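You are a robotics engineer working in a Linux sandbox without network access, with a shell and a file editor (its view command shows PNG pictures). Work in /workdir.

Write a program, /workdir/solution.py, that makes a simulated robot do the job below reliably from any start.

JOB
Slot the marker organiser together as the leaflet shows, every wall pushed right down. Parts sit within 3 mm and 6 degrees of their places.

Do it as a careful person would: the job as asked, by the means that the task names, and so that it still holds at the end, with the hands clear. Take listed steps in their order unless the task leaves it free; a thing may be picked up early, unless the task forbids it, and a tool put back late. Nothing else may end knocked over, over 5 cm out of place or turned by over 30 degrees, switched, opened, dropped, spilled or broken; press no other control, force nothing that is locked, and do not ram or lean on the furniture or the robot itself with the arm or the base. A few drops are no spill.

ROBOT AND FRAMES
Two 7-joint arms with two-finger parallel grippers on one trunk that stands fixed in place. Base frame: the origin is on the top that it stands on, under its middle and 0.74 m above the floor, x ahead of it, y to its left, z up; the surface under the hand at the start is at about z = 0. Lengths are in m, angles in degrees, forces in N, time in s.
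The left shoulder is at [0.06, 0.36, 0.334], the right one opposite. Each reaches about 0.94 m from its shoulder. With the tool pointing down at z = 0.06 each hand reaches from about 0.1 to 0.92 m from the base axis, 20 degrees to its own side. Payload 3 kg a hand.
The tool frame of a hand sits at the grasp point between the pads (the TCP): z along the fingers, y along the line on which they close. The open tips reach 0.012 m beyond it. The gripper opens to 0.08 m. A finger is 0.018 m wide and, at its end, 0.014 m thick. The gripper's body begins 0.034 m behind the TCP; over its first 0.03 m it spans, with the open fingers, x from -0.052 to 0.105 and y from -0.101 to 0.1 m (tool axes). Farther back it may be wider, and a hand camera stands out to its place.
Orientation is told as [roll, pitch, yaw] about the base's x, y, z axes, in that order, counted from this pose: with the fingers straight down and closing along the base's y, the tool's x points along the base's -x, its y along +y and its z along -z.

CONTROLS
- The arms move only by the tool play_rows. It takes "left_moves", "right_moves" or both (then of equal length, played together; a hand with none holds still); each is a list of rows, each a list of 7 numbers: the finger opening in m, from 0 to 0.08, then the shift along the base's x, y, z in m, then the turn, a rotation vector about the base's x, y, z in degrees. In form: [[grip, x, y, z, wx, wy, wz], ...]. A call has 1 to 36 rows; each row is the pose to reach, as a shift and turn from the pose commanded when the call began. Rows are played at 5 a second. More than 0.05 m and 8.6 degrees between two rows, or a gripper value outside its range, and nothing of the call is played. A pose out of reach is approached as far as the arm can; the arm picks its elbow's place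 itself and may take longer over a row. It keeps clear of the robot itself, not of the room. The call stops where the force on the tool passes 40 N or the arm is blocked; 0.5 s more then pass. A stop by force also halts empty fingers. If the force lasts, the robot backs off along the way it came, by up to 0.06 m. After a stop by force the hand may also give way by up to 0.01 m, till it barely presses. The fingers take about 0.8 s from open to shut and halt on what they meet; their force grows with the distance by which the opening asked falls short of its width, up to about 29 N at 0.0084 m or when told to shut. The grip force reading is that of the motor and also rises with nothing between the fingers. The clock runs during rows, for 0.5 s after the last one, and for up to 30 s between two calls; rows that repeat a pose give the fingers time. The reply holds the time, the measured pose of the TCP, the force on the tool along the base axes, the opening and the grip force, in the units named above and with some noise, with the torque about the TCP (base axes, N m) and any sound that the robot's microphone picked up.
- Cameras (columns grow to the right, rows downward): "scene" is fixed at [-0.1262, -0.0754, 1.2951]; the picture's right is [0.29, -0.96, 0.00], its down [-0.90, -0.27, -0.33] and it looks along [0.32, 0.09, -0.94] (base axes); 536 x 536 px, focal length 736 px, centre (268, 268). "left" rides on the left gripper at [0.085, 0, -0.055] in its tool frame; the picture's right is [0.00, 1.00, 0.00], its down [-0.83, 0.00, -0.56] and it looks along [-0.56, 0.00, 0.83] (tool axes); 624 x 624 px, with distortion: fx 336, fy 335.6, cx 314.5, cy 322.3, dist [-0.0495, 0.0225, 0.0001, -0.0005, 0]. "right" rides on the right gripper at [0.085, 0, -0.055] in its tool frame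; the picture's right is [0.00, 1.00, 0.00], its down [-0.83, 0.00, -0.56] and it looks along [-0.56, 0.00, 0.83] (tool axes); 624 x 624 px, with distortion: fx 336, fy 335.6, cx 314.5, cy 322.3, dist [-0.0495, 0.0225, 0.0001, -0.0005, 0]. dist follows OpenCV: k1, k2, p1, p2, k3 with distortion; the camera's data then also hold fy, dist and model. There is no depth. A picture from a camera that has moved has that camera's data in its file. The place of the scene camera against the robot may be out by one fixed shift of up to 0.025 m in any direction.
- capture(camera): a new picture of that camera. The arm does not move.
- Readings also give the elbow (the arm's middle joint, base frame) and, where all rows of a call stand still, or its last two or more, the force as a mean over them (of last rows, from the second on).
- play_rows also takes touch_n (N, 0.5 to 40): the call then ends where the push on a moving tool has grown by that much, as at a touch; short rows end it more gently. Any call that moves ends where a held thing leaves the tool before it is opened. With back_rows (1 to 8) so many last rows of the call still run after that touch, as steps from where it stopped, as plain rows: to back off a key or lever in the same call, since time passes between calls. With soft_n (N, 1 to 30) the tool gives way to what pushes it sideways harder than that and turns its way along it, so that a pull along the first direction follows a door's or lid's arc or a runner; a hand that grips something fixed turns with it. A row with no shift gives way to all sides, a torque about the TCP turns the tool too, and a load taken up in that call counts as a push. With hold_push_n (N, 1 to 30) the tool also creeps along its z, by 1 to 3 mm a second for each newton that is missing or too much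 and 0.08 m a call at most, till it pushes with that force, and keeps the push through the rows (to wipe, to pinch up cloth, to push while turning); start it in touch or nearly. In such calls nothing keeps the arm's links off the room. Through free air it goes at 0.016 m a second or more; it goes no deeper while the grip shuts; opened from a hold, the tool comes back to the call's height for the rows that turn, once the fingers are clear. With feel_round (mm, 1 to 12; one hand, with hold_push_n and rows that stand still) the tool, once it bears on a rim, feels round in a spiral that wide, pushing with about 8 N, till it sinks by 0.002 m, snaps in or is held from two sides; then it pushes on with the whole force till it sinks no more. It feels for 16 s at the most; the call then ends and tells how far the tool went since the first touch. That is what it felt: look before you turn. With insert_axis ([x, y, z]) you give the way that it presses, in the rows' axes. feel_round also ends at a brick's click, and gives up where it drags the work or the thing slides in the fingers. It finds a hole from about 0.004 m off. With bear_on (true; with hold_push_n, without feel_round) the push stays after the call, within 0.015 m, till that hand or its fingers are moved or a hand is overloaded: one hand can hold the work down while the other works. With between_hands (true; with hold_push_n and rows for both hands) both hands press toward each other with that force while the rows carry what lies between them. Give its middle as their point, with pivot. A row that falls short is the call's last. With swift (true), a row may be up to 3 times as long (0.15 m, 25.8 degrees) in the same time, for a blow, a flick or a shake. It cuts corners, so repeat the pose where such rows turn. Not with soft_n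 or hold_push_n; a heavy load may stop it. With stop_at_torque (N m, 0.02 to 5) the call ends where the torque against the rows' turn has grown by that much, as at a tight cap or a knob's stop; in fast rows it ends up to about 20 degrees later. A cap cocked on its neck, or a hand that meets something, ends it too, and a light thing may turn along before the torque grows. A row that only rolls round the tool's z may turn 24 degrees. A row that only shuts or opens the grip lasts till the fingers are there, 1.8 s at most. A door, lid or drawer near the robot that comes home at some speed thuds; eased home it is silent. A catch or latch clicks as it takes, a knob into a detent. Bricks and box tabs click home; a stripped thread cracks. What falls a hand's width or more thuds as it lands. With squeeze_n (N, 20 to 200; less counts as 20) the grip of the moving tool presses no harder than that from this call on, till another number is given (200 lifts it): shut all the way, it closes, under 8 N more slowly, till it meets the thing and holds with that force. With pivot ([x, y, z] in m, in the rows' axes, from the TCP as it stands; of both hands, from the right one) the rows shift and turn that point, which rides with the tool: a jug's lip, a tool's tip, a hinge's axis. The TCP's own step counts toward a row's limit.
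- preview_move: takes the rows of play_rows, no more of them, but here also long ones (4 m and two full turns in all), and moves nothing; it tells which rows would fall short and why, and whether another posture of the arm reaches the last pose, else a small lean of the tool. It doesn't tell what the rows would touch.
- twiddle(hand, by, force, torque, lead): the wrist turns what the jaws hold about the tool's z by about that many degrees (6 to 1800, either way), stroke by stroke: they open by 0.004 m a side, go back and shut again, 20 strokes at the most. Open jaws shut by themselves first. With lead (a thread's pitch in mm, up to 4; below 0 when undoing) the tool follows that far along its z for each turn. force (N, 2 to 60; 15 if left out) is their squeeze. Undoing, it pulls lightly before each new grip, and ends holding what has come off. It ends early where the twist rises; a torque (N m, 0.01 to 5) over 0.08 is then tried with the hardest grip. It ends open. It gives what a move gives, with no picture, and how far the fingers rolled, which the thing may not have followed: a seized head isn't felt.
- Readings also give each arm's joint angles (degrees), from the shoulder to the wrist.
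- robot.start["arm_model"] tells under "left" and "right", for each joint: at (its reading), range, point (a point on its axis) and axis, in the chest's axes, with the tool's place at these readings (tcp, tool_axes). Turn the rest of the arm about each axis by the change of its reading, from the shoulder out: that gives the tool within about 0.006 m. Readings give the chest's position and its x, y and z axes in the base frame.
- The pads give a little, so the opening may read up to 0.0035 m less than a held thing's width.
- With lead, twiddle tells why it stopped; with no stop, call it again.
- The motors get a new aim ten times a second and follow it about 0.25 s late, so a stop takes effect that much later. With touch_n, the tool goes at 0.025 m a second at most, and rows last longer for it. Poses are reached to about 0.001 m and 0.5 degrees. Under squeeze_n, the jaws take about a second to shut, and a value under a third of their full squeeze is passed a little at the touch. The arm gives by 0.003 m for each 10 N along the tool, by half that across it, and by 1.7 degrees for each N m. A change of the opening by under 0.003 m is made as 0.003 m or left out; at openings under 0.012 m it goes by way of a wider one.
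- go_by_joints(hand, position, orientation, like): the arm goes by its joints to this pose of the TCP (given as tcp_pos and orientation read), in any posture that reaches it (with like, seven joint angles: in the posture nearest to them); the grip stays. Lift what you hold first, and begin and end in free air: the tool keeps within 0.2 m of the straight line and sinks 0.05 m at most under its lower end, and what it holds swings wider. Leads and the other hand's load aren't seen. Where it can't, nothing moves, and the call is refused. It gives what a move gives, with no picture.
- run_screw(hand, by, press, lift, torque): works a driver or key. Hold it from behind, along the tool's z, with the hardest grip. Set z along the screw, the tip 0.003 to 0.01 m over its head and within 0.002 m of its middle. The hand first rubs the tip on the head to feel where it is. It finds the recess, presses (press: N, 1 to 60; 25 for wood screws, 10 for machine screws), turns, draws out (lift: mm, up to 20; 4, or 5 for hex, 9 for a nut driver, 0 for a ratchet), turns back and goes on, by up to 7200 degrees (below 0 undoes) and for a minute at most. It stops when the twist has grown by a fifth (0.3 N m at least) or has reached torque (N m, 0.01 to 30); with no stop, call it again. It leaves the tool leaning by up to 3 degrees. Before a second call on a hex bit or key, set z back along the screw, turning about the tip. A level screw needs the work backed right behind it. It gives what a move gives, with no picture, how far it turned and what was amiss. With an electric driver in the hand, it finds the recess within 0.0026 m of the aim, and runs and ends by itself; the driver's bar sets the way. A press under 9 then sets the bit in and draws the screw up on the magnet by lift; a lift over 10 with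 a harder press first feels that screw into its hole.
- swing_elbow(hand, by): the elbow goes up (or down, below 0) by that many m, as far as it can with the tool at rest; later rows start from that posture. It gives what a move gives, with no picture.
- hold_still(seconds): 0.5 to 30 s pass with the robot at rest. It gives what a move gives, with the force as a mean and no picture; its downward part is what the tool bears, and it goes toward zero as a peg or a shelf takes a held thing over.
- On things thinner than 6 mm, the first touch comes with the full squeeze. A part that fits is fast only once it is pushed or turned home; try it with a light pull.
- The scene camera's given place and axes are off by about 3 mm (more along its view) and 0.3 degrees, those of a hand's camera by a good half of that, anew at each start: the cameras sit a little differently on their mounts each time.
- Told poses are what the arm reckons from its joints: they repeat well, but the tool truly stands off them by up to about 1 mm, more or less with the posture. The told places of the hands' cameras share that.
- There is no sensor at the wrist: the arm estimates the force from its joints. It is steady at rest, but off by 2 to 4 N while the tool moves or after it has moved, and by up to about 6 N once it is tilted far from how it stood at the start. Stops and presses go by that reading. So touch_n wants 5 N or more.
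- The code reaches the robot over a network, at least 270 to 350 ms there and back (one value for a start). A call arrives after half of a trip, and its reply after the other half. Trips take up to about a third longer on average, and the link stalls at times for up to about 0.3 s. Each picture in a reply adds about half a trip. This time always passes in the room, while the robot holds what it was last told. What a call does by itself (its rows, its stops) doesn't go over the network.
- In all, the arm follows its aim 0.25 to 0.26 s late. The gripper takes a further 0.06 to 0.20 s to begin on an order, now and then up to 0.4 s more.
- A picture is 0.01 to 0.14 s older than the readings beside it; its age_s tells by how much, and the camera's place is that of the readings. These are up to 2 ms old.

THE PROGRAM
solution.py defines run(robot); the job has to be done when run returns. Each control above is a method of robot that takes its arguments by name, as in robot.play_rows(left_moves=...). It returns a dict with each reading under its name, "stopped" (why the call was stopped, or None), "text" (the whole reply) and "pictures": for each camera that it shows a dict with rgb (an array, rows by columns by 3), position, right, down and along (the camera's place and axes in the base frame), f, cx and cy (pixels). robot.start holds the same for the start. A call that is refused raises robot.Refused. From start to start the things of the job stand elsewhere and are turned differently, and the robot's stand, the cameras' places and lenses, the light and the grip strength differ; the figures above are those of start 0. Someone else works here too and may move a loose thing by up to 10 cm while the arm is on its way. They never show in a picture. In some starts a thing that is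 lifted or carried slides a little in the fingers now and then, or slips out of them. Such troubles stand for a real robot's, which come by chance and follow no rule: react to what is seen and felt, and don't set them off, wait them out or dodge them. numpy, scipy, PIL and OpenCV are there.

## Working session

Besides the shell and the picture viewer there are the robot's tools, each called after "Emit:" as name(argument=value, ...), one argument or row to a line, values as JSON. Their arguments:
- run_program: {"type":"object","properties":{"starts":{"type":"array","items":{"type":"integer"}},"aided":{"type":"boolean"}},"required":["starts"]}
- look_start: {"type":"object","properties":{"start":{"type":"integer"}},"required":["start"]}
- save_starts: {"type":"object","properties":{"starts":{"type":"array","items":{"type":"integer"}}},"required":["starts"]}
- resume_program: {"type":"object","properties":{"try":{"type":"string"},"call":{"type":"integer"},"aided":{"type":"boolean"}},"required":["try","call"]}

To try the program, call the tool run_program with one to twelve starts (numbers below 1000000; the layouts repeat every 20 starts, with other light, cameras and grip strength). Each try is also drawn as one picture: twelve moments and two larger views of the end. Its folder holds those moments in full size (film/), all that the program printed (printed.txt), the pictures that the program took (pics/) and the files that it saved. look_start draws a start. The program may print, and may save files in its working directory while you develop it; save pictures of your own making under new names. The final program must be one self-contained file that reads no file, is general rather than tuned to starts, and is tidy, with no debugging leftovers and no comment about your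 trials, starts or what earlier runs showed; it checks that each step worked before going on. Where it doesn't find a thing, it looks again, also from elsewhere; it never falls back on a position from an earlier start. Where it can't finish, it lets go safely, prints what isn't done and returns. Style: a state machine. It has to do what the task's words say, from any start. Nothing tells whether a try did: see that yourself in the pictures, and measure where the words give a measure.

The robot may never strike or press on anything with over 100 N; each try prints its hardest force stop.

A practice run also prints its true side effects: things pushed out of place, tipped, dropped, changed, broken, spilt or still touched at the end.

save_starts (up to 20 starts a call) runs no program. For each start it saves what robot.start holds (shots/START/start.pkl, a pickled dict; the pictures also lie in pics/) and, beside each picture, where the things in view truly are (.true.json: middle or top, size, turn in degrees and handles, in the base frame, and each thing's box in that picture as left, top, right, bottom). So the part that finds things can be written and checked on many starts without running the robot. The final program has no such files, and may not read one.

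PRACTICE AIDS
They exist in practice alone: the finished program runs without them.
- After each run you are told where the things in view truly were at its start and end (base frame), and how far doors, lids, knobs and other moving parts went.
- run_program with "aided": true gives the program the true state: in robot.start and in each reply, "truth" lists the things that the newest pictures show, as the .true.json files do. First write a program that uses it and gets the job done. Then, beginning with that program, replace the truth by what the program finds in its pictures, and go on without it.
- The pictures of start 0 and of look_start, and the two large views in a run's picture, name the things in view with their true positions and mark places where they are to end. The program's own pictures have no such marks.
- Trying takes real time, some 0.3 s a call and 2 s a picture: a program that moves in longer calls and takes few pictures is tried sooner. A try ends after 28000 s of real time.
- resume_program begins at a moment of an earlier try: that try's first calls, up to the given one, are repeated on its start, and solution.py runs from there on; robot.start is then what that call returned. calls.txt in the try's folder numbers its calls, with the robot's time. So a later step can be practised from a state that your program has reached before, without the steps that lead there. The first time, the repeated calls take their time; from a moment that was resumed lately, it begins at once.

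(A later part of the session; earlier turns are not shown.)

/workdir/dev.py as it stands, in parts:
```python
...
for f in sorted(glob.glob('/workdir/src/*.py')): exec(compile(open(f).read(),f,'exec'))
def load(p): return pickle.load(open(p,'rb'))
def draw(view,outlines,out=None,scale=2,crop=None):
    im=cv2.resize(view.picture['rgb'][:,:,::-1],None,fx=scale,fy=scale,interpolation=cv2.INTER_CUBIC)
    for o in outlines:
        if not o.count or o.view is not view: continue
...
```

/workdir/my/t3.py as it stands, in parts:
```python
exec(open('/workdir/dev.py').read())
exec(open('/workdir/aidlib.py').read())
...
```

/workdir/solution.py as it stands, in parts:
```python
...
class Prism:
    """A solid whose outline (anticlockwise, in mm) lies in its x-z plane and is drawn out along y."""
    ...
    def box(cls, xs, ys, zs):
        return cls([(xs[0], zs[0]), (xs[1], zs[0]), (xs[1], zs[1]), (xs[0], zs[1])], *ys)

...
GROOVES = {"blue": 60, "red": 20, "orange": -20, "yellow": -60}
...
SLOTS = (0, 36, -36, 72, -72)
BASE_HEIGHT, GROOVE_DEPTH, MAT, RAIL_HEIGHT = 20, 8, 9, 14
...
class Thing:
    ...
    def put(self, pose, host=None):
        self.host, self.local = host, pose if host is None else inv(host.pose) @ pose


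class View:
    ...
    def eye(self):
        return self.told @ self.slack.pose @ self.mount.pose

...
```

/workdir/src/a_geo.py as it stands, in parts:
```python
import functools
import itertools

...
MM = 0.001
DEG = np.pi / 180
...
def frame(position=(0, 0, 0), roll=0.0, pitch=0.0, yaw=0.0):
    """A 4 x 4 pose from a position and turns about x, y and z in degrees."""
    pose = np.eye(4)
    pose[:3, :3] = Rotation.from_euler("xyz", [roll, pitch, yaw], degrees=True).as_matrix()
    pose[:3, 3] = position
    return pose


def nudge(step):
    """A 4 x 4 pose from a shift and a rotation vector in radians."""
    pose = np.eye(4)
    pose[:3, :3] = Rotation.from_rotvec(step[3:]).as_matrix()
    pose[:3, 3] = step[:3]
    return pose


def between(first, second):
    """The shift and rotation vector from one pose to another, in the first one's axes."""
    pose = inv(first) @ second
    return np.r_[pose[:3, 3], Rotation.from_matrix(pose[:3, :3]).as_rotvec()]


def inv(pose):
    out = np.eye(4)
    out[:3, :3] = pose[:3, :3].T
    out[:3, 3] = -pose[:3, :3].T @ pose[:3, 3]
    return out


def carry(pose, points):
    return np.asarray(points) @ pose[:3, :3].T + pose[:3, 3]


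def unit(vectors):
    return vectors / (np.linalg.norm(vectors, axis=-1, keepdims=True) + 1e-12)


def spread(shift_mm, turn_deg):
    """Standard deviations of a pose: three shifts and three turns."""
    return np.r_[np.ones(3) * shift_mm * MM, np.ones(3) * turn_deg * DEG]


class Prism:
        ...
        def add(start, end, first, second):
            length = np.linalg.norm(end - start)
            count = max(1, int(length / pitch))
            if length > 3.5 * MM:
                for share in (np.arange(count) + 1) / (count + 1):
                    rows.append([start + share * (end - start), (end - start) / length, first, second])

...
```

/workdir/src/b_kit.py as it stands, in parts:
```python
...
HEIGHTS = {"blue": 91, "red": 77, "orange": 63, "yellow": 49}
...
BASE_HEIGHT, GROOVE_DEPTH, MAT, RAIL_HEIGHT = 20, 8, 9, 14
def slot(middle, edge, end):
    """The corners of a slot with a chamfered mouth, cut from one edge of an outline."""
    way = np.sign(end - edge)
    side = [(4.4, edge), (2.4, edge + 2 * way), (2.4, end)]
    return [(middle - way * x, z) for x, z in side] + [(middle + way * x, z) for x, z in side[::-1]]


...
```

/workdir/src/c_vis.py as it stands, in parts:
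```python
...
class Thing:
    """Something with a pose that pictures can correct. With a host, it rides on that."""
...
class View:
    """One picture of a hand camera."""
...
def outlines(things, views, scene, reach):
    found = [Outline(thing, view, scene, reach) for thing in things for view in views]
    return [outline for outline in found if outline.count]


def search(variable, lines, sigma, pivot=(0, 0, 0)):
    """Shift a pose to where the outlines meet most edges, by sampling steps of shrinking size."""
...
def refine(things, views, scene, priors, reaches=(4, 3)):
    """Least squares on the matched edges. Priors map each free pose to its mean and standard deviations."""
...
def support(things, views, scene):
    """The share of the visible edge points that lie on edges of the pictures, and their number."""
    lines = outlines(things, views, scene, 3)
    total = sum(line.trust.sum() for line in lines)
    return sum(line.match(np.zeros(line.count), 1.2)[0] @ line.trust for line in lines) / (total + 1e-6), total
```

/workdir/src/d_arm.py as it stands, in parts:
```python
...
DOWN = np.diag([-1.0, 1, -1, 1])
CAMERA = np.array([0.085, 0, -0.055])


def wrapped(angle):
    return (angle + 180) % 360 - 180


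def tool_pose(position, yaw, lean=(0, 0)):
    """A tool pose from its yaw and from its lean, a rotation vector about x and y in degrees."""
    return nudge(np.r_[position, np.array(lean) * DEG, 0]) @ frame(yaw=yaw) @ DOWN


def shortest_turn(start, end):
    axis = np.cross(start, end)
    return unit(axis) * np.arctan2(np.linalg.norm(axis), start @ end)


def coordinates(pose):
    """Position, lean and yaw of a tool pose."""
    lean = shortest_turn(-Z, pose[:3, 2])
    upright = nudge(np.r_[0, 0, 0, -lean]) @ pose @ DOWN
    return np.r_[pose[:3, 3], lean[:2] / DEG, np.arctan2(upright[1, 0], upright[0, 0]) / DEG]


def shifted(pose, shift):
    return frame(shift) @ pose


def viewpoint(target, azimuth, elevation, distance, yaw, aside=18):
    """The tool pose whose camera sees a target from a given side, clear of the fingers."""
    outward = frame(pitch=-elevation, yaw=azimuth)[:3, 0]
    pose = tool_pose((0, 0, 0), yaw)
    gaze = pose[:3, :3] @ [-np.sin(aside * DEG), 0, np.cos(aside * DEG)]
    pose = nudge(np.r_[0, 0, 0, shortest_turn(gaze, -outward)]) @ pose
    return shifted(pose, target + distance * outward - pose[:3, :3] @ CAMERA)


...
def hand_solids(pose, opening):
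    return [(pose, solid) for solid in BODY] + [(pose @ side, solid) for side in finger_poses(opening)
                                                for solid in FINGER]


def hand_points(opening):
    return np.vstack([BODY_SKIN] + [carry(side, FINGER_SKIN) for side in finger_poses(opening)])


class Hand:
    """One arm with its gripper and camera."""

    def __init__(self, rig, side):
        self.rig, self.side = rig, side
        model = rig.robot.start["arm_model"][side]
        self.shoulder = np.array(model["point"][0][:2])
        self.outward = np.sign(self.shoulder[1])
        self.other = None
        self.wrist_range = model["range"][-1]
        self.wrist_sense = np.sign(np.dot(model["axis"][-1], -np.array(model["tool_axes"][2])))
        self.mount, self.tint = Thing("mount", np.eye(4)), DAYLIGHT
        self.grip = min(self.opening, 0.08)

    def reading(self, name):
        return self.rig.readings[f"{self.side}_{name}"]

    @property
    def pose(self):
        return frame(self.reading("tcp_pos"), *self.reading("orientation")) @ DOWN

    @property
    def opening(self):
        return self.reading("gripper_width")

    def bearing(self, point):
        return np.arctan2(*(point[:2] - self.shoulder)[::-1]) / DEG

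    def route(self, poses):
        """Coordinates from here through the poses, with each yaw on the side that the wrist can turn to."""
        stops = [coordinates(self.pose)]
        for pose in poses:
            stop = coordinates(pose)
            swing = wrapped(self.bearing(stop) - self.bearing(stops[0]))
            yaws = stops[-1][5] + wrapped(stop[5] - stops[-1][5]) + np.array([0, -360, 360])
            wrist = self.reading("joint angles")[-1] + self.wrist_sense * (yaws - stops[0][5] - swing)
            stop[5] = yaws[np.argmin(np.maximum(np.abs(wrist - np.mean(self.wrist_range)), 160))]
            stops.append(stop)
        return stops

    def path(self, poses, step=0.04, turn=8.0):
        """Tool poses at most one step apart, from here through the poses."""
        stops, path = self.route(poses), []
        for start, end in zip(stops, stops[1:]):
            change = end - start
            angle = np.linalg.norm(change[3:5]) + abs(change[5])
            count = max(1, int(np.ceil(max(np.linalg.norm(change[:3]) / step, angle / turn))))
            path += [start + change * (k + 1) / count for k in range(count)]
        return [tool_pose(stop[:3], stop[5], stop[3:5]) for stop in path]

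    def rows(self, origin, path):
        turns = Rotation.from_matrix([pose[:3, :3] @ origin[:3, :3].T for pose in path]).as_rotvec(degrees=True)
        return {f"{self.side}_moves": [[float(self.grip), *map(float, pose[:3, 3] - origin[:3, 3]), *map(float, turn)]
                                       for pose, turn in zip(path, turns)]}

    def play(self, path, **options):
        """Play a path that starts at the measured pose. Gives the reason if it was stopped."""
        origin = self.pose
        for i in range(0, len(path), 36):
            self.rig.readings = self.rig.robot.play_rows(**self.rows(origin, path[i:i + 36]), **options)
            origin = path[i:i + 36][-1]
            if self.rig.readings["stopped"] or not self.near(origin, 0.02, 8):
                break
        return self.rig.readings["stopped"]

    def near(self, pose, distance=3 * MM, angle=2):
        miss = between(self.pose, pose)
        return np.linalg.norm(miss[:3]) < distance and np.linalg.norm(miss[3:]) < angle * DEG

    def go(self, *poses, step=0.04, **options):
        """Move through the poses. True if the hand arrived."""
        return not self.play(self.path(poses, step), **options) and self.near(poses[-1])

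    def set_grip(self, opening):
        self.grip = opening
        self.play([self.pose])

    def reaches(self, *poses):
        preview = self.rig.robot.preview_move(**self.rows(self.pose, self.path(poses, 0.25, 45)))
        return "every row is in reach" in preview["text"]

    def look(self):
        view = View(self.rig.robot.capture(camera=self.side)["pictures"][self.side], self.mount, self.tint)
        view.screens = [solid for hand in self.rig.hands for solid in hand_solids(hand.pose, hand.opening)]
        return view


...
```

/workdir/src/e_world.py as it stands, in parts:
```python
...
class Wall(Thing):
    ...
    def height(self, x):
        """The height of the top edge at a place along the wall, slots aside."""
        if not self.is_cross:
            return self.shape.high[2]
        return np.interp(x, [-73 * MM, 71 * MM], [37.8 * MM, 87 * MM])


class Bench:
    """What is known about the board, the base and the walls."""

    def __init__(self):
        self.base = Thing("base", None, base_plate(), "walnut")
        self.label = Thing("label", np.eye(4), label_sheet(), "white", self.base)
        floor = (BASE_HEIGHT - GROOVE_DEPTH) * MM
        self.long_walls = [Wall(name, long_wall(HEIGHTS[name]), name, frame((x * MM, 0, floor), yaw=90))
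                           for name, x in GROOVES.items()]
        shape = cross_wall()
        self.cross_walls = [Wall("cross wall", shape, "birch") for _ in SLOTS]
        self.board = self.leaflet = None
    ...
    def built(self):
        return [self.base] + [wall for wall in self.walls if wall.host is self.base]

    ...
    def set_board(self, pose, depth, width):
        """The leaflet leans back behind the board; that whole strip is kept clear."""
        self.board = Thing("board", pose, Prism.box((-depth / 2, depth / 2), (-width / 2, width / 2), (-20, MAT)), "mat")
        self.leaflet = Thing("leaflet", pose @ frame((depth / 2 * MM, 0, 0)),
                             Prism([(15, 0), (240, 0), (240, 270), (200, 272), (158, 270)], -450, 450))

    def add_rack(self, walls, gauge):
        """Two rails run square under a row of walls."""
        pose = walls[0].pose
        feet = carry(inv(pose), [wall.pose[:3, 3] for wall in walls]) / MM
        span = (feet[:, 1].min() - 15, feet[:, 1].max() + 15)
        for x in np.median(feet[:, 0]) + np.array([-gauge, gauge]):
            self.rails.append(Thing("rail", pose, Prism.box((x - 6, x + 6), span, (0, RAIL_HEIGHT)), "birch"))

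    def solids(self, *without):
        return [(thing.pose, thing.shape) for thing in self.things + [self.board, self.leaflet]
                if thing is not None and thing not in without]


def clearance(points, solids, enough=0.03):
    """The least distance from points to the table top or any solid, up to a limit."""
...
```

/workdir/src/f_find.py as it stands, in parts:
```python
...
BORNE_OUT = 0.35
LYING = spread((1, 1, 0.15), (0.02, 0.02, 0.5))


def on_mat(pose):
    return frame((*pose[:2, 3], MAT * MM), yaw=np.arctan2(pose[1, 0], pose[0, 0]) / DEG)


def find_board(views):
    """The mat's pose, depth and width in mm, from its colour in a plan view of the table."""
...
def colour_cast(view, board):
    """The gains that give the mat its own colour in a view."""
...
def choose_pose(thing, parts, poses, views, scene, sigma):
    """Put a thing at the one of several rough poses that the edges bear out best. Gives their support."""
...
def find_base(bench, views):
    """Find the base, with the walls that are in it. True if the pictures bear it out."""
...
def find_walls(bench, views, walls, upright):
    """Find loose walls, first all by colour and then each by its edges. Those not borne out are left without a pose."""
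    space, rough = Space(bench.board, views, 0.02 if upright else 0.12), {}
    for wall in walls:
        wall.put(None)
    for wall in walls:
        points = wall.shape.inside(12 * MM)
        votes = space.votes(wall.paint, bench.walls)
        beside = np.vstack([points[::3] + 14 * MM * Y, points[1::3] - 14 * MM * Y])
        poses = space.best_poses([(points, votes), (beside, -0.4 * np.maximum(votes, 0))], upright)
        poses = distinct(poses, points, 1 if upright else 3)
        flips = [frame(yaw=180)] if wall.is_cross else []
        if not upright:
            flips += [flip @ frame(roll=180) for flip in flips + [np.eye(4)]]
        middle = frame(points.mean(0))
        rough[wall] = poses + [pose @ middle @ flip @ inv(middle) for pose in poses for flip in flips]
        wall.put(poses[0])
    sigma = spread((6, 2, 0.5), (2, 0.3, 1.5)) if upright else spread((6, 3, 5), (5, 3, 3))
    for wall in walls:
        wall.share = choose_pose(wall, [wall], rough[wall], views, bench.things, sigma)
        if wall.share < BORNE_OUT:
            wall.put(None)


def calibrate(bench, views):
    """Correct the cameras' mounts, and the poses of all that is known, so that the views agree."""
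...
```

```bash
cd /workdir; python3 - <<'EOF'
s=open('src/a_geo.py').read()
s=s.replace("import functools\n","import collections\nimport functools\n",1)
open('src/a_geo.py','w').write(s)

s=open('src/d_arm.py').read()
s=s.replace('''CAMERA = np.array([0.085, 0, -0.055])

''','''CAMERA = np.array([0.085, 0, -0.055])
WRIST = np.array([0, 0, -0.207])
GIVE = 0.3 * MM  # how far the arm gives along the tool, for each newton


class Trouble(Exception):
    """A step did not work out."""

''')
s=s.replace('''def viewpoint(target, azimuth, elevation, distance, yaw, aside=18):''','''def raised(pose, level):
    return shifted(pose, Z * max(0, level - pose[2, 3]))


def backed(pose, distance):
    return pose @ frame(-Z * distance)


def viewpoint(target, azimuth, elevation, distance, aside=18):''')
s=s.replace("pose = tool_pose((0, 0, 0), yaw)\n","pose = tool_pose((0, 0, 0), azimuth + 180)\n")
a=s.index("class Hand:")
s=s[:a]+'''class Hand:
    """One arm with its gripper and camera."""

    def __init__(self, rig, side):
        self.rig, self.side, self.other = rig, side, None
        model = rig.robot.start["arm_model"][side]
        self.shoulder = np.add(model["point"][0], rig.robot.start["chest position"])
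        self.outward = np.sign(self.shoulder[1])
        self.rest = tool_pose((0.45, 0.42 * self.outward, 0.58), -100 * self.outward)
        self.roll_middle = np.mean(model["range"][-1])
        self.roll_sense = np.sign(np.dot(model["axis"][-1], -np.array(model["tool_axes"][2])))
        self.mount, self.tint = Thing("mount", np.eye(4)), DAYLIGHT
        self.grip = min(self.opening, 0.08)

    def reading(self, name):
        return self.rig.readings[f"{self.side}_{name}"]

    @property
    def pose(self):
        return frame(self.reading("tcp_pos"), *self.reading("orientation")) @ DOWN

    @property
    def opening(self):
        return self.reading("gripper_width")

    def bearing(self, point):
        return np.arctan2(*(point[:2] - self.shoulder[:2])[::-1]) / DEG

    def strain(self, pose):
        """How awkward a pose is for the arm. Below 1 it is within easy reach."""
        wrist = carry(pose, WRIST)
        stretch = abs(np.linalg.norm(wrist - self.shoulder) - 0.535) / 0.245
        roll = self.roll_sense * (coordinates(pose)[5] - self.bearing(wrist))
        return max(stretch, abs(wrapped(roll - self.roll_middle)) / 150)

    def route(self, poses):
        """Coordinates from here through the poses, with each yaw on the side that the wrist can roll to."""
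        stops = [coordinates(self.pose)]
        for pose in poses:
            stop = coordinates(pose)
            swing = wrapped(self.bearing(carry(pose, WRIST)) - self.bearing(carry(self.pose, WRIST)))
            yaws = stops[-1][5] + wrapped(stop[5] - stops[-1][5]) + np.array([0, -360, 360])
            roll = self.reading("joint angles")[-1] + self.roll_sense * (yaws - stops[0][5] - swing)
            if abs(yaws[0] - stops[-1][5]) > 30:
                yaws = yaws[np.argsort(np.maximum(np.abs(roll - self.roll_middle), 160), kind="stable")]
            stop[5] = yaws[0]
            stops.append(stop)
        return stops

    def path(self, poses, step=0.04, turn=8.0):
        """Tool poses about one step apart, from here through the poses, bowed out where they pass the shoulder."""
        stops, path = self.route(poses), []
        for start, end in zip(stops, stops[1:]):
            change = end - start
            angle = np.linalg.norm(change[3:5]) + abs(change[5])
            count = max(1, int(np.ceil(max(np.linalg.norm(change[:3]) / step, angle / turn))))
            nearest = min(0.32, *(np.linalg.norm(stop[:2] - self.shoulder[:2]) for stop in (start, end)))
            for stop in np.linspace(start, end, count + 1)[1:]:
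                arm = stop[:2] - self.shoulder[:2]
                stop[:2] += unit(arm) * np.clip(nearest - np.linalg.norm(arm), 0, 0.06)
                path.append(tool_pose(stop[:3], stop[5], stop[3:5]))
        return path

    def rows(self, origin, path):
        turns = Rotation.from_matrix([pose[:3, :3] @ origin[:3, :3].T for pose in path]).as_rotvec(degrees=True)
        return {f"{self.side}_moves": [[float(self.grip), *map(float, pose[:3, 3] - origin[:3, 3]), *map(float, turn)]
                                       for pose, turn in zip(path, turns)]}

    def play(self, path, **options):
        """Play a path that starts at the measured pose. Gives the reason if it was stopped."""
        origin = self.pose
        for i in range(0, len(path), 36):
            self.rig.readings = self.rig.robot.play_rows(**self.rows(origin, path[i:i + 36]), **options)
            origin = path[i:i + 36][-1]
            if self.rig.readings["stopped"] or not self.near(origin, 0.02, 8):
                break
        return self.rig.readings["stopped"]

    def near(self, pose, distance=5 * MM, angle=3):
        miss = between(self.pose, pose)
        return np.linalg.norm(miss[:3]) < distance and np.linalg.norm(miss[3:]) < angle * DEG

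    def go(self, *poses, step=0.04, **options):
        """Move through the poses, and make sure that the hand arrived."""
        stopped = self.play(self.path(poses, step), **options)
        if stopped or not self.near(poses[-1]):
            raise Trouble(stopped or f"the {self.side} hand fell short")

    def set_grip(self, opening):
        self.grip = opening
        self.play([self.pose])

    def reaches(self, *poses):
        preview = self.rig.robot.preview_move(**self.rows(self.pose, self.path(poses, 0.2, 40)))
        return "every row is in reach" in preview["text"]

    def lower(self, goal, stop, limit):
        """Go straight down to a height over a goal, or until the push passes a limit in N; then ease off.

        The push is told from how far the arm has given. Gives the height that was reached."""
        aim = self.pose[2, 3]
        while True:
            height, sag = self.pose[2, 3] - goal[2, 3], self.pose[2, 3] - aim
            if sag > limit * GIVE or height < stop + 1 * MM:
                break
            steer = 0.6 * (sag < 2.5 * MM)
            turn = Rotation.from_matrix((goal @ inv(self.pose))[:3, :3]).as_rotvec() * steer
            side = np.clip((goal[:2, 3] - self.pose[:2, 3]) * steer, -0.8 * MM, 0.8 * MM)
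            drop = np.clip(height - max(stop, 0), 2 * MM, 4 * MM)
            turned = nudge(np.r_[self.pose[:3, 3], np.clip(turn, -2 * DEG, 2 * DEG)]) @ frame(-self.pose[:3, 3]) @ self.pose
            stopped = self.play([shifted(turned, [*side, -drop * share]) for share in (0.5, 1)])
            if stopped:
                raise Trouble(stopped)
            aim -= drop
        if sag > limit * GIVE:
            self.play([shifted(self.pose, Z * (sag - 1 * MM))])
        return height

    def look(self):
        view = View(self.rig.robot.capture(camera=self.side)["pictures"][self.side], self.mount, self.tint)
        view.screens = [solid for hand in self.rig.hands for solid in hand_solids(hand.pose, hand.opening)]
        return view
'''
s=s.replace('''def hand_points(opening):''','''@functools.lru_cache
def hand_points(opening):''')
open('src/d_arm.py','w').write(s)

s=open('src/e_world.py').read()
s=s.replace('''        return np.interp(x, [-73 * MM, 71 * MM], [37.8 * MM, 87 * MM])
''','''        return np.interp(x, [-73 * MM, 71 * MM], [37.8 * MM, 87 * MM])

    @property
    def entry(self):
        """How high over its seat the foot first meets the groove or a slot."""
        return (HEIGHTS["blue"] - GROOVE_DEPTH if self.is_cross else GROOVE_DEPTH) * MM

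    def end_heights(self, base):
        """How far the two ends of the foot are over their places."""
        return carry(inv(base.pose @ self.seat) @ self.pose, [self.shape.low * X, self.shape.high * X])[:, 2]

    def lean(self, base):
        return between(base.pose @ self.seat, self.pose)[3] / DEG
''')
open('src/e_world.py','w').write(s)

s=open('src/f_find.py').read()
s=s.replace("        wall.share = choose_pose(wall, [wall], rough[wall], views, bench.things, sigma)\n        if wall.share < BORNE_OUT:","        if choose_pose(wall, [wall], rough[wall], views, bench.things, sigma) < BORNE_OUT:")
s+='''

def clamped(local):
    """A wall's pose in a hand, with its faces flat between the pads."""
    normal = local[:3, 1]
    local = nudge(np.r_[0, 0, 0, shortest_turn(normal, Y * np.sign(normal[1]))]) @ local
    return shifted(local, -Y * local[1, 3])


def slotted(wall):
    """A wall's pose in the base, with only the play that its groove or slots allow."""
    play = [0, 0, 1, not wall.is_cross, 1, 0]
    return wall.seat @ nudge(between(wall.seat, wall.local) * play)


def measure(bench, views, held=None):
    """Follow the base, the walls in it and a held wall. The first view is the reference for the others."""
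    base, scene, parts = bench.base, bench.things, bench.built + [bench.label]
    base.put(on_mat(base.pose))
    search(base, outlines(parts, views[:1], scene, 20), LYING * 2.5)
    priors = {base: (on_mat(base.pose), LYING * 3), views[0].slack: (np.eye(4), spread(0.5, 0.08))}
    for view in views[1:]:
        search(view.slack, outlines(parts, [view], scene, 8), spread(1.5, 0.1))
        priors[view.slack] = (np.eye(4), spread(1, 0.15))
    for wall in bench.built[1:]:
        if len(views) > 1:
            search(wall, outlines([wall], views, scene, 12), spread((0.5, 0.1, 1), (0.3 if wall.is_cross else 3, 0.7, 0.05)))
        priors[wall] = (slotted(wall), spread((0.7, 0.2, 1), (1, 0.5, 0.1)))
    refine(parts, views, scene, priors, (5,))
    if held:
        for reach, size in ((30, 1.5), (8, 0.3)):
            search(held, outlines([held], views, scene, reach), SLIDE * size, inv(held.local)[:3, 3])
        priors[held] = (clamped(held.local), SLIDE)
    refine(parts + [held] * bool(held), views, scene, priors, (5, 3, 3))
    if support(parts, views, scene)[0] < BORNE_OUT:
        raise Trouble("the base is not where it was")
    if held and support([held], views, scene)[0] < BORNE_OUT:
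        raise Trouble(f"the {held.name} is not in the hand as expected")
'''
s=s.replace("LYING = spread((1, 1, 0.15), (0.02, 0.02, 0.5))\n","LYING = spread((1, 1, 0.15), (0.01, 0.01, 0.4))\nSLIDE = spread((3, 0.1, 3), (0.1, 3, 0.1))\n")
open('src/f_find.py','w').write(s)
EOF
cat > src/g_crew.py <<'EOF'


# ---------------------------------------------------------------- getting about

Grasp = collections.namedtuple("Grasp", "pose opening cost")
APPROACH, SLACK_GRIP, TIGHT = 0.07, 0.014, 2.5 * MM


def face_grasp(x, z, side, depth, slant, flip):
    """The tool's pose in a wall's frame, with the pads on its faces over the edge at (x, z)."""
    return frame((x, 0, z), pitch=side) @ frame(-Z * depth, pitch=slant) @ tool_pose((0, 0, 0), flip)


def top_grasps(wall, balance):
    """Grasps over the top edge, the better the nearer they are to a place along it."""
    places = (40, 0, -40) if wall.is_cross else (0, 18, -18, 54, -54, 78, -78)
    return [Grasp(face_grasp(x * MM, wall.height(x * MM), 0, depth * MM, slant, flip), 0.018,
                  abs(x * MM - balance) / 0.03 + abs(slant) / 15 + (11 - depth) / 8)
            for x, depth, slant, flip in itertools.product(places, (11, 7, 4, 2), (0, 10, -10, 20, -20), (0, 180))]


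def end_grasps(wall):
    """Grasps over the upper part of either end, with the camera on top."""
    return [Grasp(face_grasp(end * wall.shape.high[0], wall.height(0) - 14 * MM, 90 * end, 2 * MM, -slant * end,
                             90 - 90 * end), 0.03, slant / 15)
            for end, slant in itertools.product((1, -1), (5, 15, 25, 35))]


class Crew:
    """Both hands, moving clear of what is on the bench."""

    def __init__(self, robot, bench):
        self.robot, self.bench, self.readings = robot, bench, robot.start
        self.hands = left, right = Hand(self, "left"), Hand(self, "right")
        left.other, right.other = right, left

    def load(self, hand):
        return next((wall for wall in self.bench.walls if wall.host is hand), None)

    def room(self, hand, poses, opening, without=(), with_other=False):
        """The least gap between a hand and anything else along some poses."""
        load, points = self.load(hand), hand_points(opening)
        solids = self.bench.solids(load, *without)
        if load and load not in without:
            points = np.vstack([points, carry(load.local, load.points)])
        if with_other:
            solids += hand_solids(hand.other.pose, hand.other.opening)
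        least = np.inf
        for pose in poses:
            placed = carry(pose, points)
            least = min(least, clearance(placed, solids), np.linalg.norm(placed[:, :2], axis=1).min() - 0.07,
                        *(np.linalg.norm(placed[:, :2] - arm.shoulder[:2], axis=1).min() - 0.094 for arm in self.hands))
            if least < 0:
                break
        return least

    def overpass(self, hand, goal):
        """The lowest way across, from over the hand to over a goal, that keeps well clear."""
        for level in np.arange(min(hand.pose[2, 3], goal[2, 3]), 0.45, 0.02):
            way = [raised(hand.pose, level), raised(goal, level)]
            across = hand.path(way, 0.02)[len(hand.path(way[:1], 0.02)) - 1:]
            load, points = self.load(hand), hand_points(hand.grip)
            if load:
                points = np.vstack([points, carry(load.local, load.points)])
            if all(clearance(carry(pose, points), self.bench.solids(load)) > 0.018 for pose in across):
                break
        return way

    def travel(self, hand, goal):
        hand.go(*self.overpass(hand, goal), goal, step=0.02 if self.load(hand) else 0.04)

    def park(self, hand):
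        if not hand.near(hand.rest, 0.03, 10):
            self.travel(hand, hand.rest)
        if not self.load(hand) and hand.grip < 0.08:
            hand.set_grip(0.08)

    def tour(self, hand, target, sights):
        """Pictures of a target from those of the sights (azimuth, elevation, distance) that a hand can get to."""
        self.park(hand.other)
        views, hand.grip = [], 0.08
        for sight in sights:
            pose = viewpoint(target, *sight)
            if hand.strain(pose) < 1 and self.room(hand, [pose], 0.08) > 0.02:
                hand.play(hand.path([*self.overpass(hand, pose), pose]))
                views.append(hand.look())
        return views

    def watch(self, hand, target, azimuth, elevation):
        """Bring a hand's camera to where it sees a target from the hand's own side."""
        hand.grip = 0.08
        for turn, rise, distance in sorted(itertools.product((0, -10, 10, -20, -30), (0, 10, 20), (0.3, 0.34)),
                                           key=lambda change: abs(change[0]) + change[1] + 300 * change[2]):
            pose = viewpoint(target, (azimuth + turn) * hand.outward, elevation + rise, distance, 25)
            if (hand.strain(pose) < 0.95 and self.room(hand, [pose], 0.08, with_other=True) > 0.02
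                    and hand.reaches(*self.overpass(hand, pose), pose)):
                return self.travel(hand, pose)
        raise Trouble(f"the {hand.side} hand has nowhere to watch from")
EOF
```

```text
(no output)
```

```bash
cd /workdir; cat > src/h_job.py <<'EOF'


# ---------------------------------------------------------------- the job

Plan = collections.namedtuple("Plan", "hand wall grasp")


class Job:
    """The state machine. Each state is a method that gives the next state."""

    def __init__(self, robot):
        self.bench = Bench()
        self.crew = Crew(robot, self.bench)
        self.plan = None
        self.focus = None
        self.tries = collections.Counter()

    def run(self):
        state = self.survey
        while state:
            try:
                state = state()
            except (Trouble, self.crew.robot.Refused) as trouble:
                print(f"{state.__name__}: {trouble}")
                state = self.recover

    # ---- what there is to do

    @property
    def step(self):
        """How many walls are in the base."""
        return len(self.bench.built) - 1

    def faults(self, wall):
        """What is amiss with a wall in the base."""
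        base = self.bench.base
        faults = ["not right down"] * bool(wall.end_heights(base).max() > (2 if wall.is_cross else 1.5) * MM)
        return faults + ["leaning"] * bool(abs(wall.lean(base)) > 3)

    def tool_at(self, wall, hold, height):
        """Where the tool is when a wall, held in a given way, is at a height over its seat."""
        return self.bench.base.pose @ frame(Z * height) @ wall.seat @ hold

    def can_insert(self, hand, wall, hold):
        poses = [self.tool_at(wall, hold, height) for height in (0, 0.02, 0.11)]
        return max(map(hand.strain, poses)) < 1 and self.crew.room(hand, poses, SLACK_GRIP, [wall]) > TIGHT

    def can_take(self, hand, wall, grasp):
        poses = [backed(wall.pose @ grasp.pose, APPROACH * share) for share in (0, 0.3, 0.6, 1)]
        return max(map(hand.strain, poses)) < 1 and self.crew.room(hand, poses, grasp.opening) > TIGHT

    def best_plan(self, walls, grasps):
        """The best hand, wall and grasp for taking a wall to its seat, or None."""
        first_cross = self.step == len(GROOVES) and walls[0].host is None and walls[0].is_cross

        def cost(plan):
            pose, seated = plan.wall.pose @ plan.grasp.pose, self.tool_at(plan.wall, plan.grasp.pose, 0)
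            lonely = first_cross and not helped[plan.hand]
            return (plan.grasp.cost + 10 * lonely + 2 * np.linalg.norm(pose[:2, 3] - seated[:2, 3])
                    + max(plan.hand.strain(pose), plan.hand.strain(seated), 0.7))

        helped = {hand: first_cross and self.steadying_grasp(hand.other, self.bench.long_walls[0])
                  for hand in self.crew.hands}
        plans = sorted((Plan(hand, wall, grasp) for hand in self.crew.hands for wall in walls for grasp in grasps(wall)), key=cost)
        feasible = (plan for plan in plans if self.can_take(*plan) and self.can_insert(plan.hand, plan.wall, plan.grasp.pose))
        for hand, wall, grasp in itertools.islice(feasible, 12):
            self.crew.park(hand.other)
            pose = wall.pose @ grasp.pose
            over = [shifted(pose, Z * 0.12), self.tool_at(wall, grasp.pose, 0.12)] * (wall.host is None)
            if hand.reaches(*self.crew.overpass(hand, backed(pose, APPROACH)), backed(pose, APPROACH), pose, *over,
                            self.tool_at(wall, grasp.pose, 0)):
                return Plan(hand, wall, grasp)
        return None

    def steadying_grasp(self, hand, wall):
        return next((grasp for grasp in sorted(end_grasps(wall), key=lambda grasp: grasp.cost)
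                     if self.can_take(hand, wall, grasp)), None)

    # ---- the states

    def survey(self):
        """Find the board, the base and the walls, and how the cameras sit on the hands."""
        crew, bench = self.crew, self.bench
        for hand in crew.hands:
            hand.go(raised(hand.pose, 0.38), hand.rest)
        overviews, turn = [], self.tries["survey"]
        for hand in crew.hands:
            hand.go(tool_pose((0.38 + 0.04 * turn, 0.05 + (0.14 - 0.06 * turn) * hand.outward, 0.38 + 0.04 * turn), 0, (0, 25)))
            overviews.append(hand.look())
            hand.go(hand.rest)
        board = find_board(overviews)
        if board is None:
            raise Trouble("the board is not to be seen")
        bench.set_board(*board)
        for hand, view in zip(crew.hands, overviews):
            hand.tint = hand.tint * colour_cast(view, bench.board)
        views = [View(view.picture, hand.mount, hand.tint) for hand, view in zip(crew.hands, overviews)]
        if not find_base(bench, views):
            raise Trouble("the base is not to be seen")
        for hand in crew.hands:
            side = 90 * hand.outward
            far_end = carry(bench.board.pose, (-0.02, -0.2 * hand.outward, 0.03))
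            views += crew.tour(hand, carry(bench.base.pose, Z * 0.02),
                               [(180, 75, 0.24), (-side, 70, 0.24), (0, 65, 0.24), (side, 70, 0.24)])
            views += crew.tour(hand, far_end, [(side, 80, 0.33), (180, 75, 0.33)])
        crew.park(crew.right)
        calibrate(bench, views)
        find_walls(bench, views, bench.long_walls + bench.cross_walls, upright=True)
        calibrate(bench, views)
        bench.add_racks()
        return self.choose

    def choose(self):
        """Seat a wall that is not home yet, or else plan the leaflet's next step."""
        bench = self.bench
        for wall in bench.built[1:]:
            if self.faults(wall) and self.tries["reseat", wall] < 3:
                self.tries["reseat", wall] += 1
                ends = wall.end_heights(bench.base)
                balance = 0.054 * np.sign(ends[1] - ends[0]) if np.ptp(ends) > 1.5 * MM else 0.04 * wall.is_cross
                self.plan = self.best_plan([wall], lambda wall: top_grasps(wall, balance))
                if self.plan:
                    return self.pick
        if self.step == len(GROOVES) + len(SLOTS):
            return self.finish
        walls = [wall for wall in bench.long_walls if wall.host is not bench.base][:1]
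        if not walls:
            walls = [wall for wall in bench.cross_walls if wall.host is not bench.base]
            for wall in walls:
                wall.seat = bench.next_slot()
        walls = [wall for wall in walls if wall.local is not None]
        if not walls:
            raise Trouble("the next wall has not been found")
        self.plan = self.best_plan(walls, lambda wall: top_grasps(wall, 0.04 * wall.is_cross))
        if self.plan is None:
            raise Trouble(f"there is no way to take the {walls[0].name}")
        return self.pick

    def pick(self):
        """Look at the wall from close by, and take hold of it."""
        hand, wall, grasp = self.plan
        bench, in_base = self.bench, wall.host is self.bench.base
        self.focus = wall.pose[:3, 3]
        hand.grip = grasp.opening
        self.crew.travel(hand, backed(wall.pose @ grasp.pose, APPROACH))
        view = hand.look()
        if in_base:
            measure(bench, [view])
        else:
            search(wall, outlines([wall], [view], bench.things, 12), spread((2, 1, 0.3), (1, 0.2, 0.3)))
            refine([wall], [view], bench.things, {wall: (wall.local, spread((1, 1, 0.3), (0.5, 0.2, 0.5)))})
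            if support([wall], [view], bench.things)[0] < BORNE_OUT:
                raise Trouble(f"the {wall.name} is not where it was")
        hand.go(backed(wall.pose @ grasp.pose, 0.03), step=0.02)
        hand.go(wall.pose @ grasp.pose, step=0.02, touch_n=12)
        hand.set_grip(0)
        if not 2 * MM < hand.opening < 7 * MM:
            raise Trouble(f"the fingers did not close on the {wall.name}")
        wall.put(wall.pose, hand)
        wall.local = clamped(wall.local)
        return self.insert if in_base else self.bring

    def bring(self):
        """Carry the wall over its place, see that the base is still there, and come down near it."""
        hand, wall, _ = self.plan
        tops = max(carry(inv(self.bench.base.pose) @ thing.pose, thing.shape.high)[2] for thing in self.bench.built)
        self.crew.travel(hand, self.tool_at(wall, inv(wall.local), tops - wall.seat[2, 3] + 0.025))
        self.focus = self.bench.base.pose[:3, 3]
        measure(self.bench, [hand.look()])
        if not wall.is_cross:
            hand.go(self.tool_at(wall, inv(wall.local), wall.entry + 0.025), step=0.02)
        return self.insert

    def insert(self):
        """Line the wall up under both cameras, push it home and let go."""
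        hand, wall, _ = self.plan
        bench = self.bench

        def at(height):
            return self.tool_at(wall, inv(wall.local), height)

        def observe():
            measure(bench, [hand.look(), hand.other.look()], wall if wall.host is hand else None)

        middle = carry(bench.base.pose @ wall.seat, Z * (0.07 if wall.is_cross else 0.03))
        self.crew.watch(hand.other, middle, *((80, 25) if wall.is_cross else (65, 35)))
        observe()
        if wall.end_heights(bench.base).min() > wall.entry:
            hand.go(at(wall.entry + 12 * MM), at(wall.entry + 6 * MM), step=0.02)
            observe()
            hand.go(at(wall.entry + 2.5 * MM))
        if wall.is_cross and self.step == len(GROOVES):
            self.thread(hand, wall, at(0))
        hand.lower(at(0), -6 * MM, 20 if wall.is_cross else 16)
        wall.put(wall.pose, bench.base)
        hand.set_grip(SLACK_GRIP)
        hand.go(backed(hand.pose, APPROACH))
        observe()
        return self.choose

    def thread(self, hand, wall, goal):
        """Pass the first cross wall down the slots while the other hand keeps the tallest wall upright."""
        helper, rear = hand.other, self.bench.long_walls[0]
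        if hand.lower(goal, 66 * MM, 18) > 68 * MM:
            raise Trouble("the cross wall does not enter its slot")
        grasp = self.steadying_grasp(helper, rear)
        pose = self.bench.base.pose @ rear.seat @ grasp.pose
        away = shifted(backed(pose, 0.1), Z * 0.03)
        helper.grip = grasp.opening
        helper.go(raised(away, helper.pose[2, 3]), away)
        helper.go(backed(pose, 0.03), pose, step=0.02)
        helper.set_grip(0.008)
        hand.lower(goal, 14 * MM, 18)
        helper.set_grip(grasp.opening)
        helper.go(backed(pose, 0.03), away, step=0.02)
        helper.grip = 0.08
        helper.go(shifted(away, Z * 0.05))

    def recover(self):
        return None

    def finish(self):
        for hand in self.crew.hands:
            self.crew.park(hand)


def run(robot):
    Job(robot).run()
EOF
python3 - <<'EOF'
s=open('/workdir/src/e_world.py').read()
a=s.index("    def add_rack("); b=s.index("    def solids")
s=s[:a]+'''    def add_racks(self):
        """Two rails run square under each row of walls."""
        self.rails = []
        for row, gauge in ((self.long_walls, 50), (self.cross_walls, 40)):
            poses = [wall.pose for wall in row if wall in self.loose]
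            if poses:
                feet = carry(inv(poses[0]), [pose[:3, 3] for pose in poses]) / MM
                span = (feet[:, 1].min() - 15, feet[:, 1].max() + 15)
                self.rails += [Thing("rail", poses[0], Prism.box((x - 6, x + 6), span, (0, RAIL_HEIGHT)))
                               for x in np.median(feet[:, 0]) + np.array([-gauge, gauge])]

    def next_slot(self):
        """The seat of the next cross wall: the middle one, then the inner pair, then the outer pair."""
        taken = [round(wall.seat[1, 3] / MM) for wall in self.cross_walls if wall.host is self.base]
        return next(frame((0, y * MM, BASE_HEIGHT * MM)) for y in SLOTS if y not in taken)

'''+s[b:]
open('/workdir/src/e_world.py','w').write(s)
EOF
cat > devrun.py <<'EOF'


# ---- development only
import pickle,io,os,sys,time,traceback
RESUME=None
def s6(v): return str(np.r_[v[:3]/MM,v[3:]/DEG].round(1).tolist()).replace(' ','')
def log(*a):
    with open('log.txt','a') as o: print(*a,file=o)
class Counter:
    def __init__(s,robot,n=0): s.robot,s.n,s.start,s.truth=robot,n,robot.start,None
    def __getattr__(s,name):
        f=getattr(s.robot,name)
        if not callable(f) or name=='Refused': return f
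        def call(**k):
            s.n+=1; r=f(**k)
            if r.get('truth'): s.truth=r['truth']
            side=[x[:-6] for x in k if x.endswith('_moves')]
            if name=='capture':
                pic=dict(r['pictures'][k['camera']]); pic['png']=cv2.imencode('.png',pic.pop('rgb'))[1]
                pickle.dump({'pic':pic,'truth':r.get('truth'),'side':k['camera'],'reply':{a:b for a,b in s.last.items() if a not in('pictures','arm_model')}},open(f'p{s.n:03d}.pkl','wb')); log(s.n,'cap',k['camera'])
            elif name=='preview_move': log(s.n,'preview',side,r['text'][:260])
            else:
                s.last=r; h=side[0] if side else k.get('hand','left')
                log(s.n,h[0],name if not side else len(k[h+'_moves']),f"t={r.get('clock')}",r[h+'_tcp_pos'],r[h+'_orientation'],'F',r[h+'_force'],'w',r[h+'_gripper_width'],np.round(r[h+'_joint angles']).astype(int).tolist(),r.get('stopped') or '',r.get('sound',''))
            return r
        return call
def checkpoint(robot,name,obj):
    G=globals()
    class P(pickle.Pickler):
        def persistent_id(s,o):
            if o is robot: return 'robot'
            if isinstance(o,type) and G.get(o.__name__) is o and o.__name__!='Rotation': return o.__name__
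        def reducer_override(s,o):
            if isinstance(o,Prism) and o.field is not None: return Prism,((o.outline/MM).tolist(),o.low[1]/MM,o.high[1]/MM)
            return NotImplemented
    with open(f'ck_{robot.n:03d}_{name}.ck','wb') as f: P(f).dump(obj)
def restore(robot,path):
    G=globals()
    class U(pickle.Unpickler):
        def persistent_load(s,i): return robot if i=='robot' else G[i]
    return U(open(path,'rb')).load()
_measure=measure
def measure(bench,views,held=None):
    try: _measure(bench,views,held)
    finally:
        log('   measure',s6(between(np.eye(4),bench.base.pose)),' '.join(w.name[:1]+s6(between(w.seat,w.local)) for w in bench.built[1:]),'sup',round(support(bench.built+[bench.label],views,bench.things)[0],2),*(('held',s6(between(bench.base.pose@held.seat,held.pose)),round(support([held],views,bench.things)[0],2)) if held else ()))
def run(robot):
    if RESUME:
        n,name=os.path.basename(RESUME)[3:-3].split('_',1); robot=Counter(robot,int(n)); job=restore(robot,RESUME); job.crew.readings=robot.start; state=getattr(job,name)
    else: robot=Counter(robot); job=Job(robot); state=job.survey
    robot.last=robot.start; trail=''
    while state:
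        name=state.__name__; checkpoint(robot,name,job); t0=time.process_time()
        p=job.plan
        log('==',name,robot.n,*((p.hand.side,p.wall.name,s6(between(np.eye(4),p.grasp.pose@DOWN))) if name=='pick' else ()))
        if name=='pick': trail+=f' {p.hand.side[0].upper()}{p.wall.name[0]}'+('*' if p.wall.host else '')
        elif name not in('choose','bring','insert','survey'): trail+=' '+name
        try: state=state()
        except (Trouble,robot.Refused) as t:
            trail+=f' [{robot.n} {name}: {str(t)[:70]}]'; log('!!',t); state=job.recover
        except Exception: print(traceback.format_exc()[-900:]); break
        log('   cpu',round(time.process_time()-t0,1))
    print(trail)
EOF
python3 - <<'EOF'
s=open('/workdir/dev.py').read()
s=s.replace("def load(p): return pickle.load(open(p,'rb'))","from tools import load")
open('/workdir/dev.py','w').write(s)
s=open('/workdir/tools.py').read()
s=s.replace("def load(p): return pickle.load(open(p,'rb'))","""def load(p):
    d=pickle.load(open(p,'rb'))
    if 'png' in d['pic']: d['pic']['rgb']=cv2.imdecode(d['pic']['png'],1)
    return d""")
open('/workdir/tools.py','w').write(s)
EOF
cat > mk.sh <<'EOF'
#!/bin/sh
# mk.sh [checkpoint]
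cd /workdir; cat src/*.py devrun.py > solution.py
[ -n "$1" ] && echo "RESUME='/workdir/$1'" >> solution.py
python3 -m pyflakes solution.py 2>/dev/null | head; python3 -c "import ast;ast.parse(open('solution.py').read())"
EOF
chmod +x mk.sh; ./mk.sh; df -h . | tail -1
```

```text
/dev/vda        252G  3.3G   78G   5% /
```

Emit:
run_program(
  starts=[43],
  aided=true,
)

```text
start 43: the program ran to its end; ended at 81 s after 29 calls; force stops 0; side effects: none; picture: runs/027_start43/film.png
truly, at the start (base frame, m): yellow long wall middle [0.361, 0.172, 0.034], turned -90.0 degrees; orange long wall middle [0.237, 0.172, 0.041], turned -90.0 degrees; red long wall middle [0.423, 0.172, 0.048], turned -90.0 degrees; blue long wall middle [0.299, 0.172, 0.055], turned -90.0 degrees; sloping cross wall middle [0.315, -0.188, 0.052], turned 0.0 degrees; sloping cross wall middle [0.315, -0.228, 0.052], turned -180.0 degrees; sloping cross wall middle [0.315, -0.268, 0.052], turned 0.0 degrees; sloping cross wall middle [0.315, -0.308, 0.052], turned 0.0 degrees; sloping cross wall middle [0.315, -0.348, 0.052], turned -180.0 degrees; organiser leaflet middle [0.629, 0.07, 0.133], turned -91.0 degrees; organiser work board middle [0.355, -0.05, 0.012], turned -90.0 degrees; grooved organiser base middle [0.315, -0.05, 0.019], turned -90.0 degrees
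truly, at the end (base frame, m): yellow long wall middle [0.361, 0.172, 0.034], turned -90.0 degrees; orange long wall middle [0.237, 0.172, 0.041], turned -90.0 degrees; red long wall middle [0.423, 0.172, 0.048], turned -90.0 degrees; blue long wall middle [0.299, 0.172, 0.055], turned -90.0 degrees; sloping cross wall middle [0.315, -0.188, 0.052], turned 0.0 degrees; sloping cross wall middle [0.315, -0.228, 0.052], turned -180.0 degrees; sloping cross wall middle [0.315, -0.268, 0.052], turned 0.0 degrees; sloping cross wall middle [0.315, -0.308, 0.052], turned 0.0 degrees; sloping cross wall middle [0.315, -0.348, 0.052], turned -180.0 degrees; grooved organiser base middle [0.315, -0.05, 0.019], turned -90.0 degrees; organiser work board middle [0.355, -0.05, 0.012], turned -90.0 degrees; organiser leaflet middle [0.629, 0.07, 0.133], turned -91.0 degrees
Traceback (most recent call last):
  File "solution.py", line 1312, in run
    try: state=state()
               ~~~~~^^
  File "solution.py", line 1132, in survey
    crew.park(crew.right)
              ^^^^^^^^^^
AttributeError: 'Crew' object has no attribute 'right'
```

```bash
cd /workdir; sed -i 's/crew.park(crew.right)/crew.park(crew.hands[-1])/' src/h_job.py; ./mk.sh
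```

```text
(no output)
```

Emit:
run_program(
  starts=[43],
  aided=true,
)

```text
start 43: the program ran to its end; ended at 397 s after 224 calls; force stops 1, the hardest at 46 N; side effects: cross wall is still touched; picture: runs/028_start43/film.png
truly, at the start (base frame, m): yellow long wall middle [0.361, 0.172, 0.034], turned -90.0 degrees; orange long wall middle [0.237, 0.172, 0.041], turned -90.0 degrees; red long wall middle [0.423, 0.172, 0.048], turned -90.0 degrees; blue long wall middle [0.299, 0.172, 0.055], turned -90.0 degrees; sloping cross wall middle [0.315, -0.188, 0.052], turned 0.0 degrees; sloping cross wall middle [0.315, -0.228, 0.052], turned -180.0 degrees; sloping cross wall middle [0.315, -0.268, 0.052], turned 0.0 degrees; sloping cross wall middle [0.315, -0.308, 0.052], turned 0.0 degrees; sloping cross wall middle [0.315, -0.348, 0.052], turned -180.0 degrees; organiser leaflet middle [0.629, 0.07, 0.133], turned -91.0 degrees; organiser work board middle [0.355, -0.05, 0.012], turned -90.0 degrees; grooved organiser base middle [0.315, -0.05, 0.019], turned -90.0 degrees
truly, at the end (base frame, m): yellow long wall middle [0.255, -0.051, 0.049], turned -89.0 degrees; orange long wall middle [0.296, -0.05, 0.053], turned -89.0 degrees; red long wall middle [0.336, -0.049, 0.06], turned -89.0 degrees; blue long wall middle [0.376, -0.048, 0.066], turned -89.0 degrees; sloping cross wall middle [0.315, -0.188, 0.052], turned 0.0 degrees; sloping cross wall middle [0.315, -0.228, 0.052], turned -180.0 degrees; sloping cross wall middle [0.315, -0.268, 0.052], turned 0.0 degrees; sloping cross wall middle [0.315, -0.308, 0.052], turned 0.0 degrees; sloping cross wall middle [0.316, -0.042, 0.135], turned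 1.0 degrees; grooved organiser base middle [0.315, -0.05, 0.019], turned -89.0 degrees; organiser work board middle [0.355, -0.05, 0.012], turned -90.0 degrees; organiser leaflet middle [0.629, 0.07, 0.133], turned -91.0 degrees
 Rb Lr Ro Ry Ly* Ly* Ly* Lc [224 insert: stopped in row 6 (right hand): the force on the tool passed its limit ] recover
```

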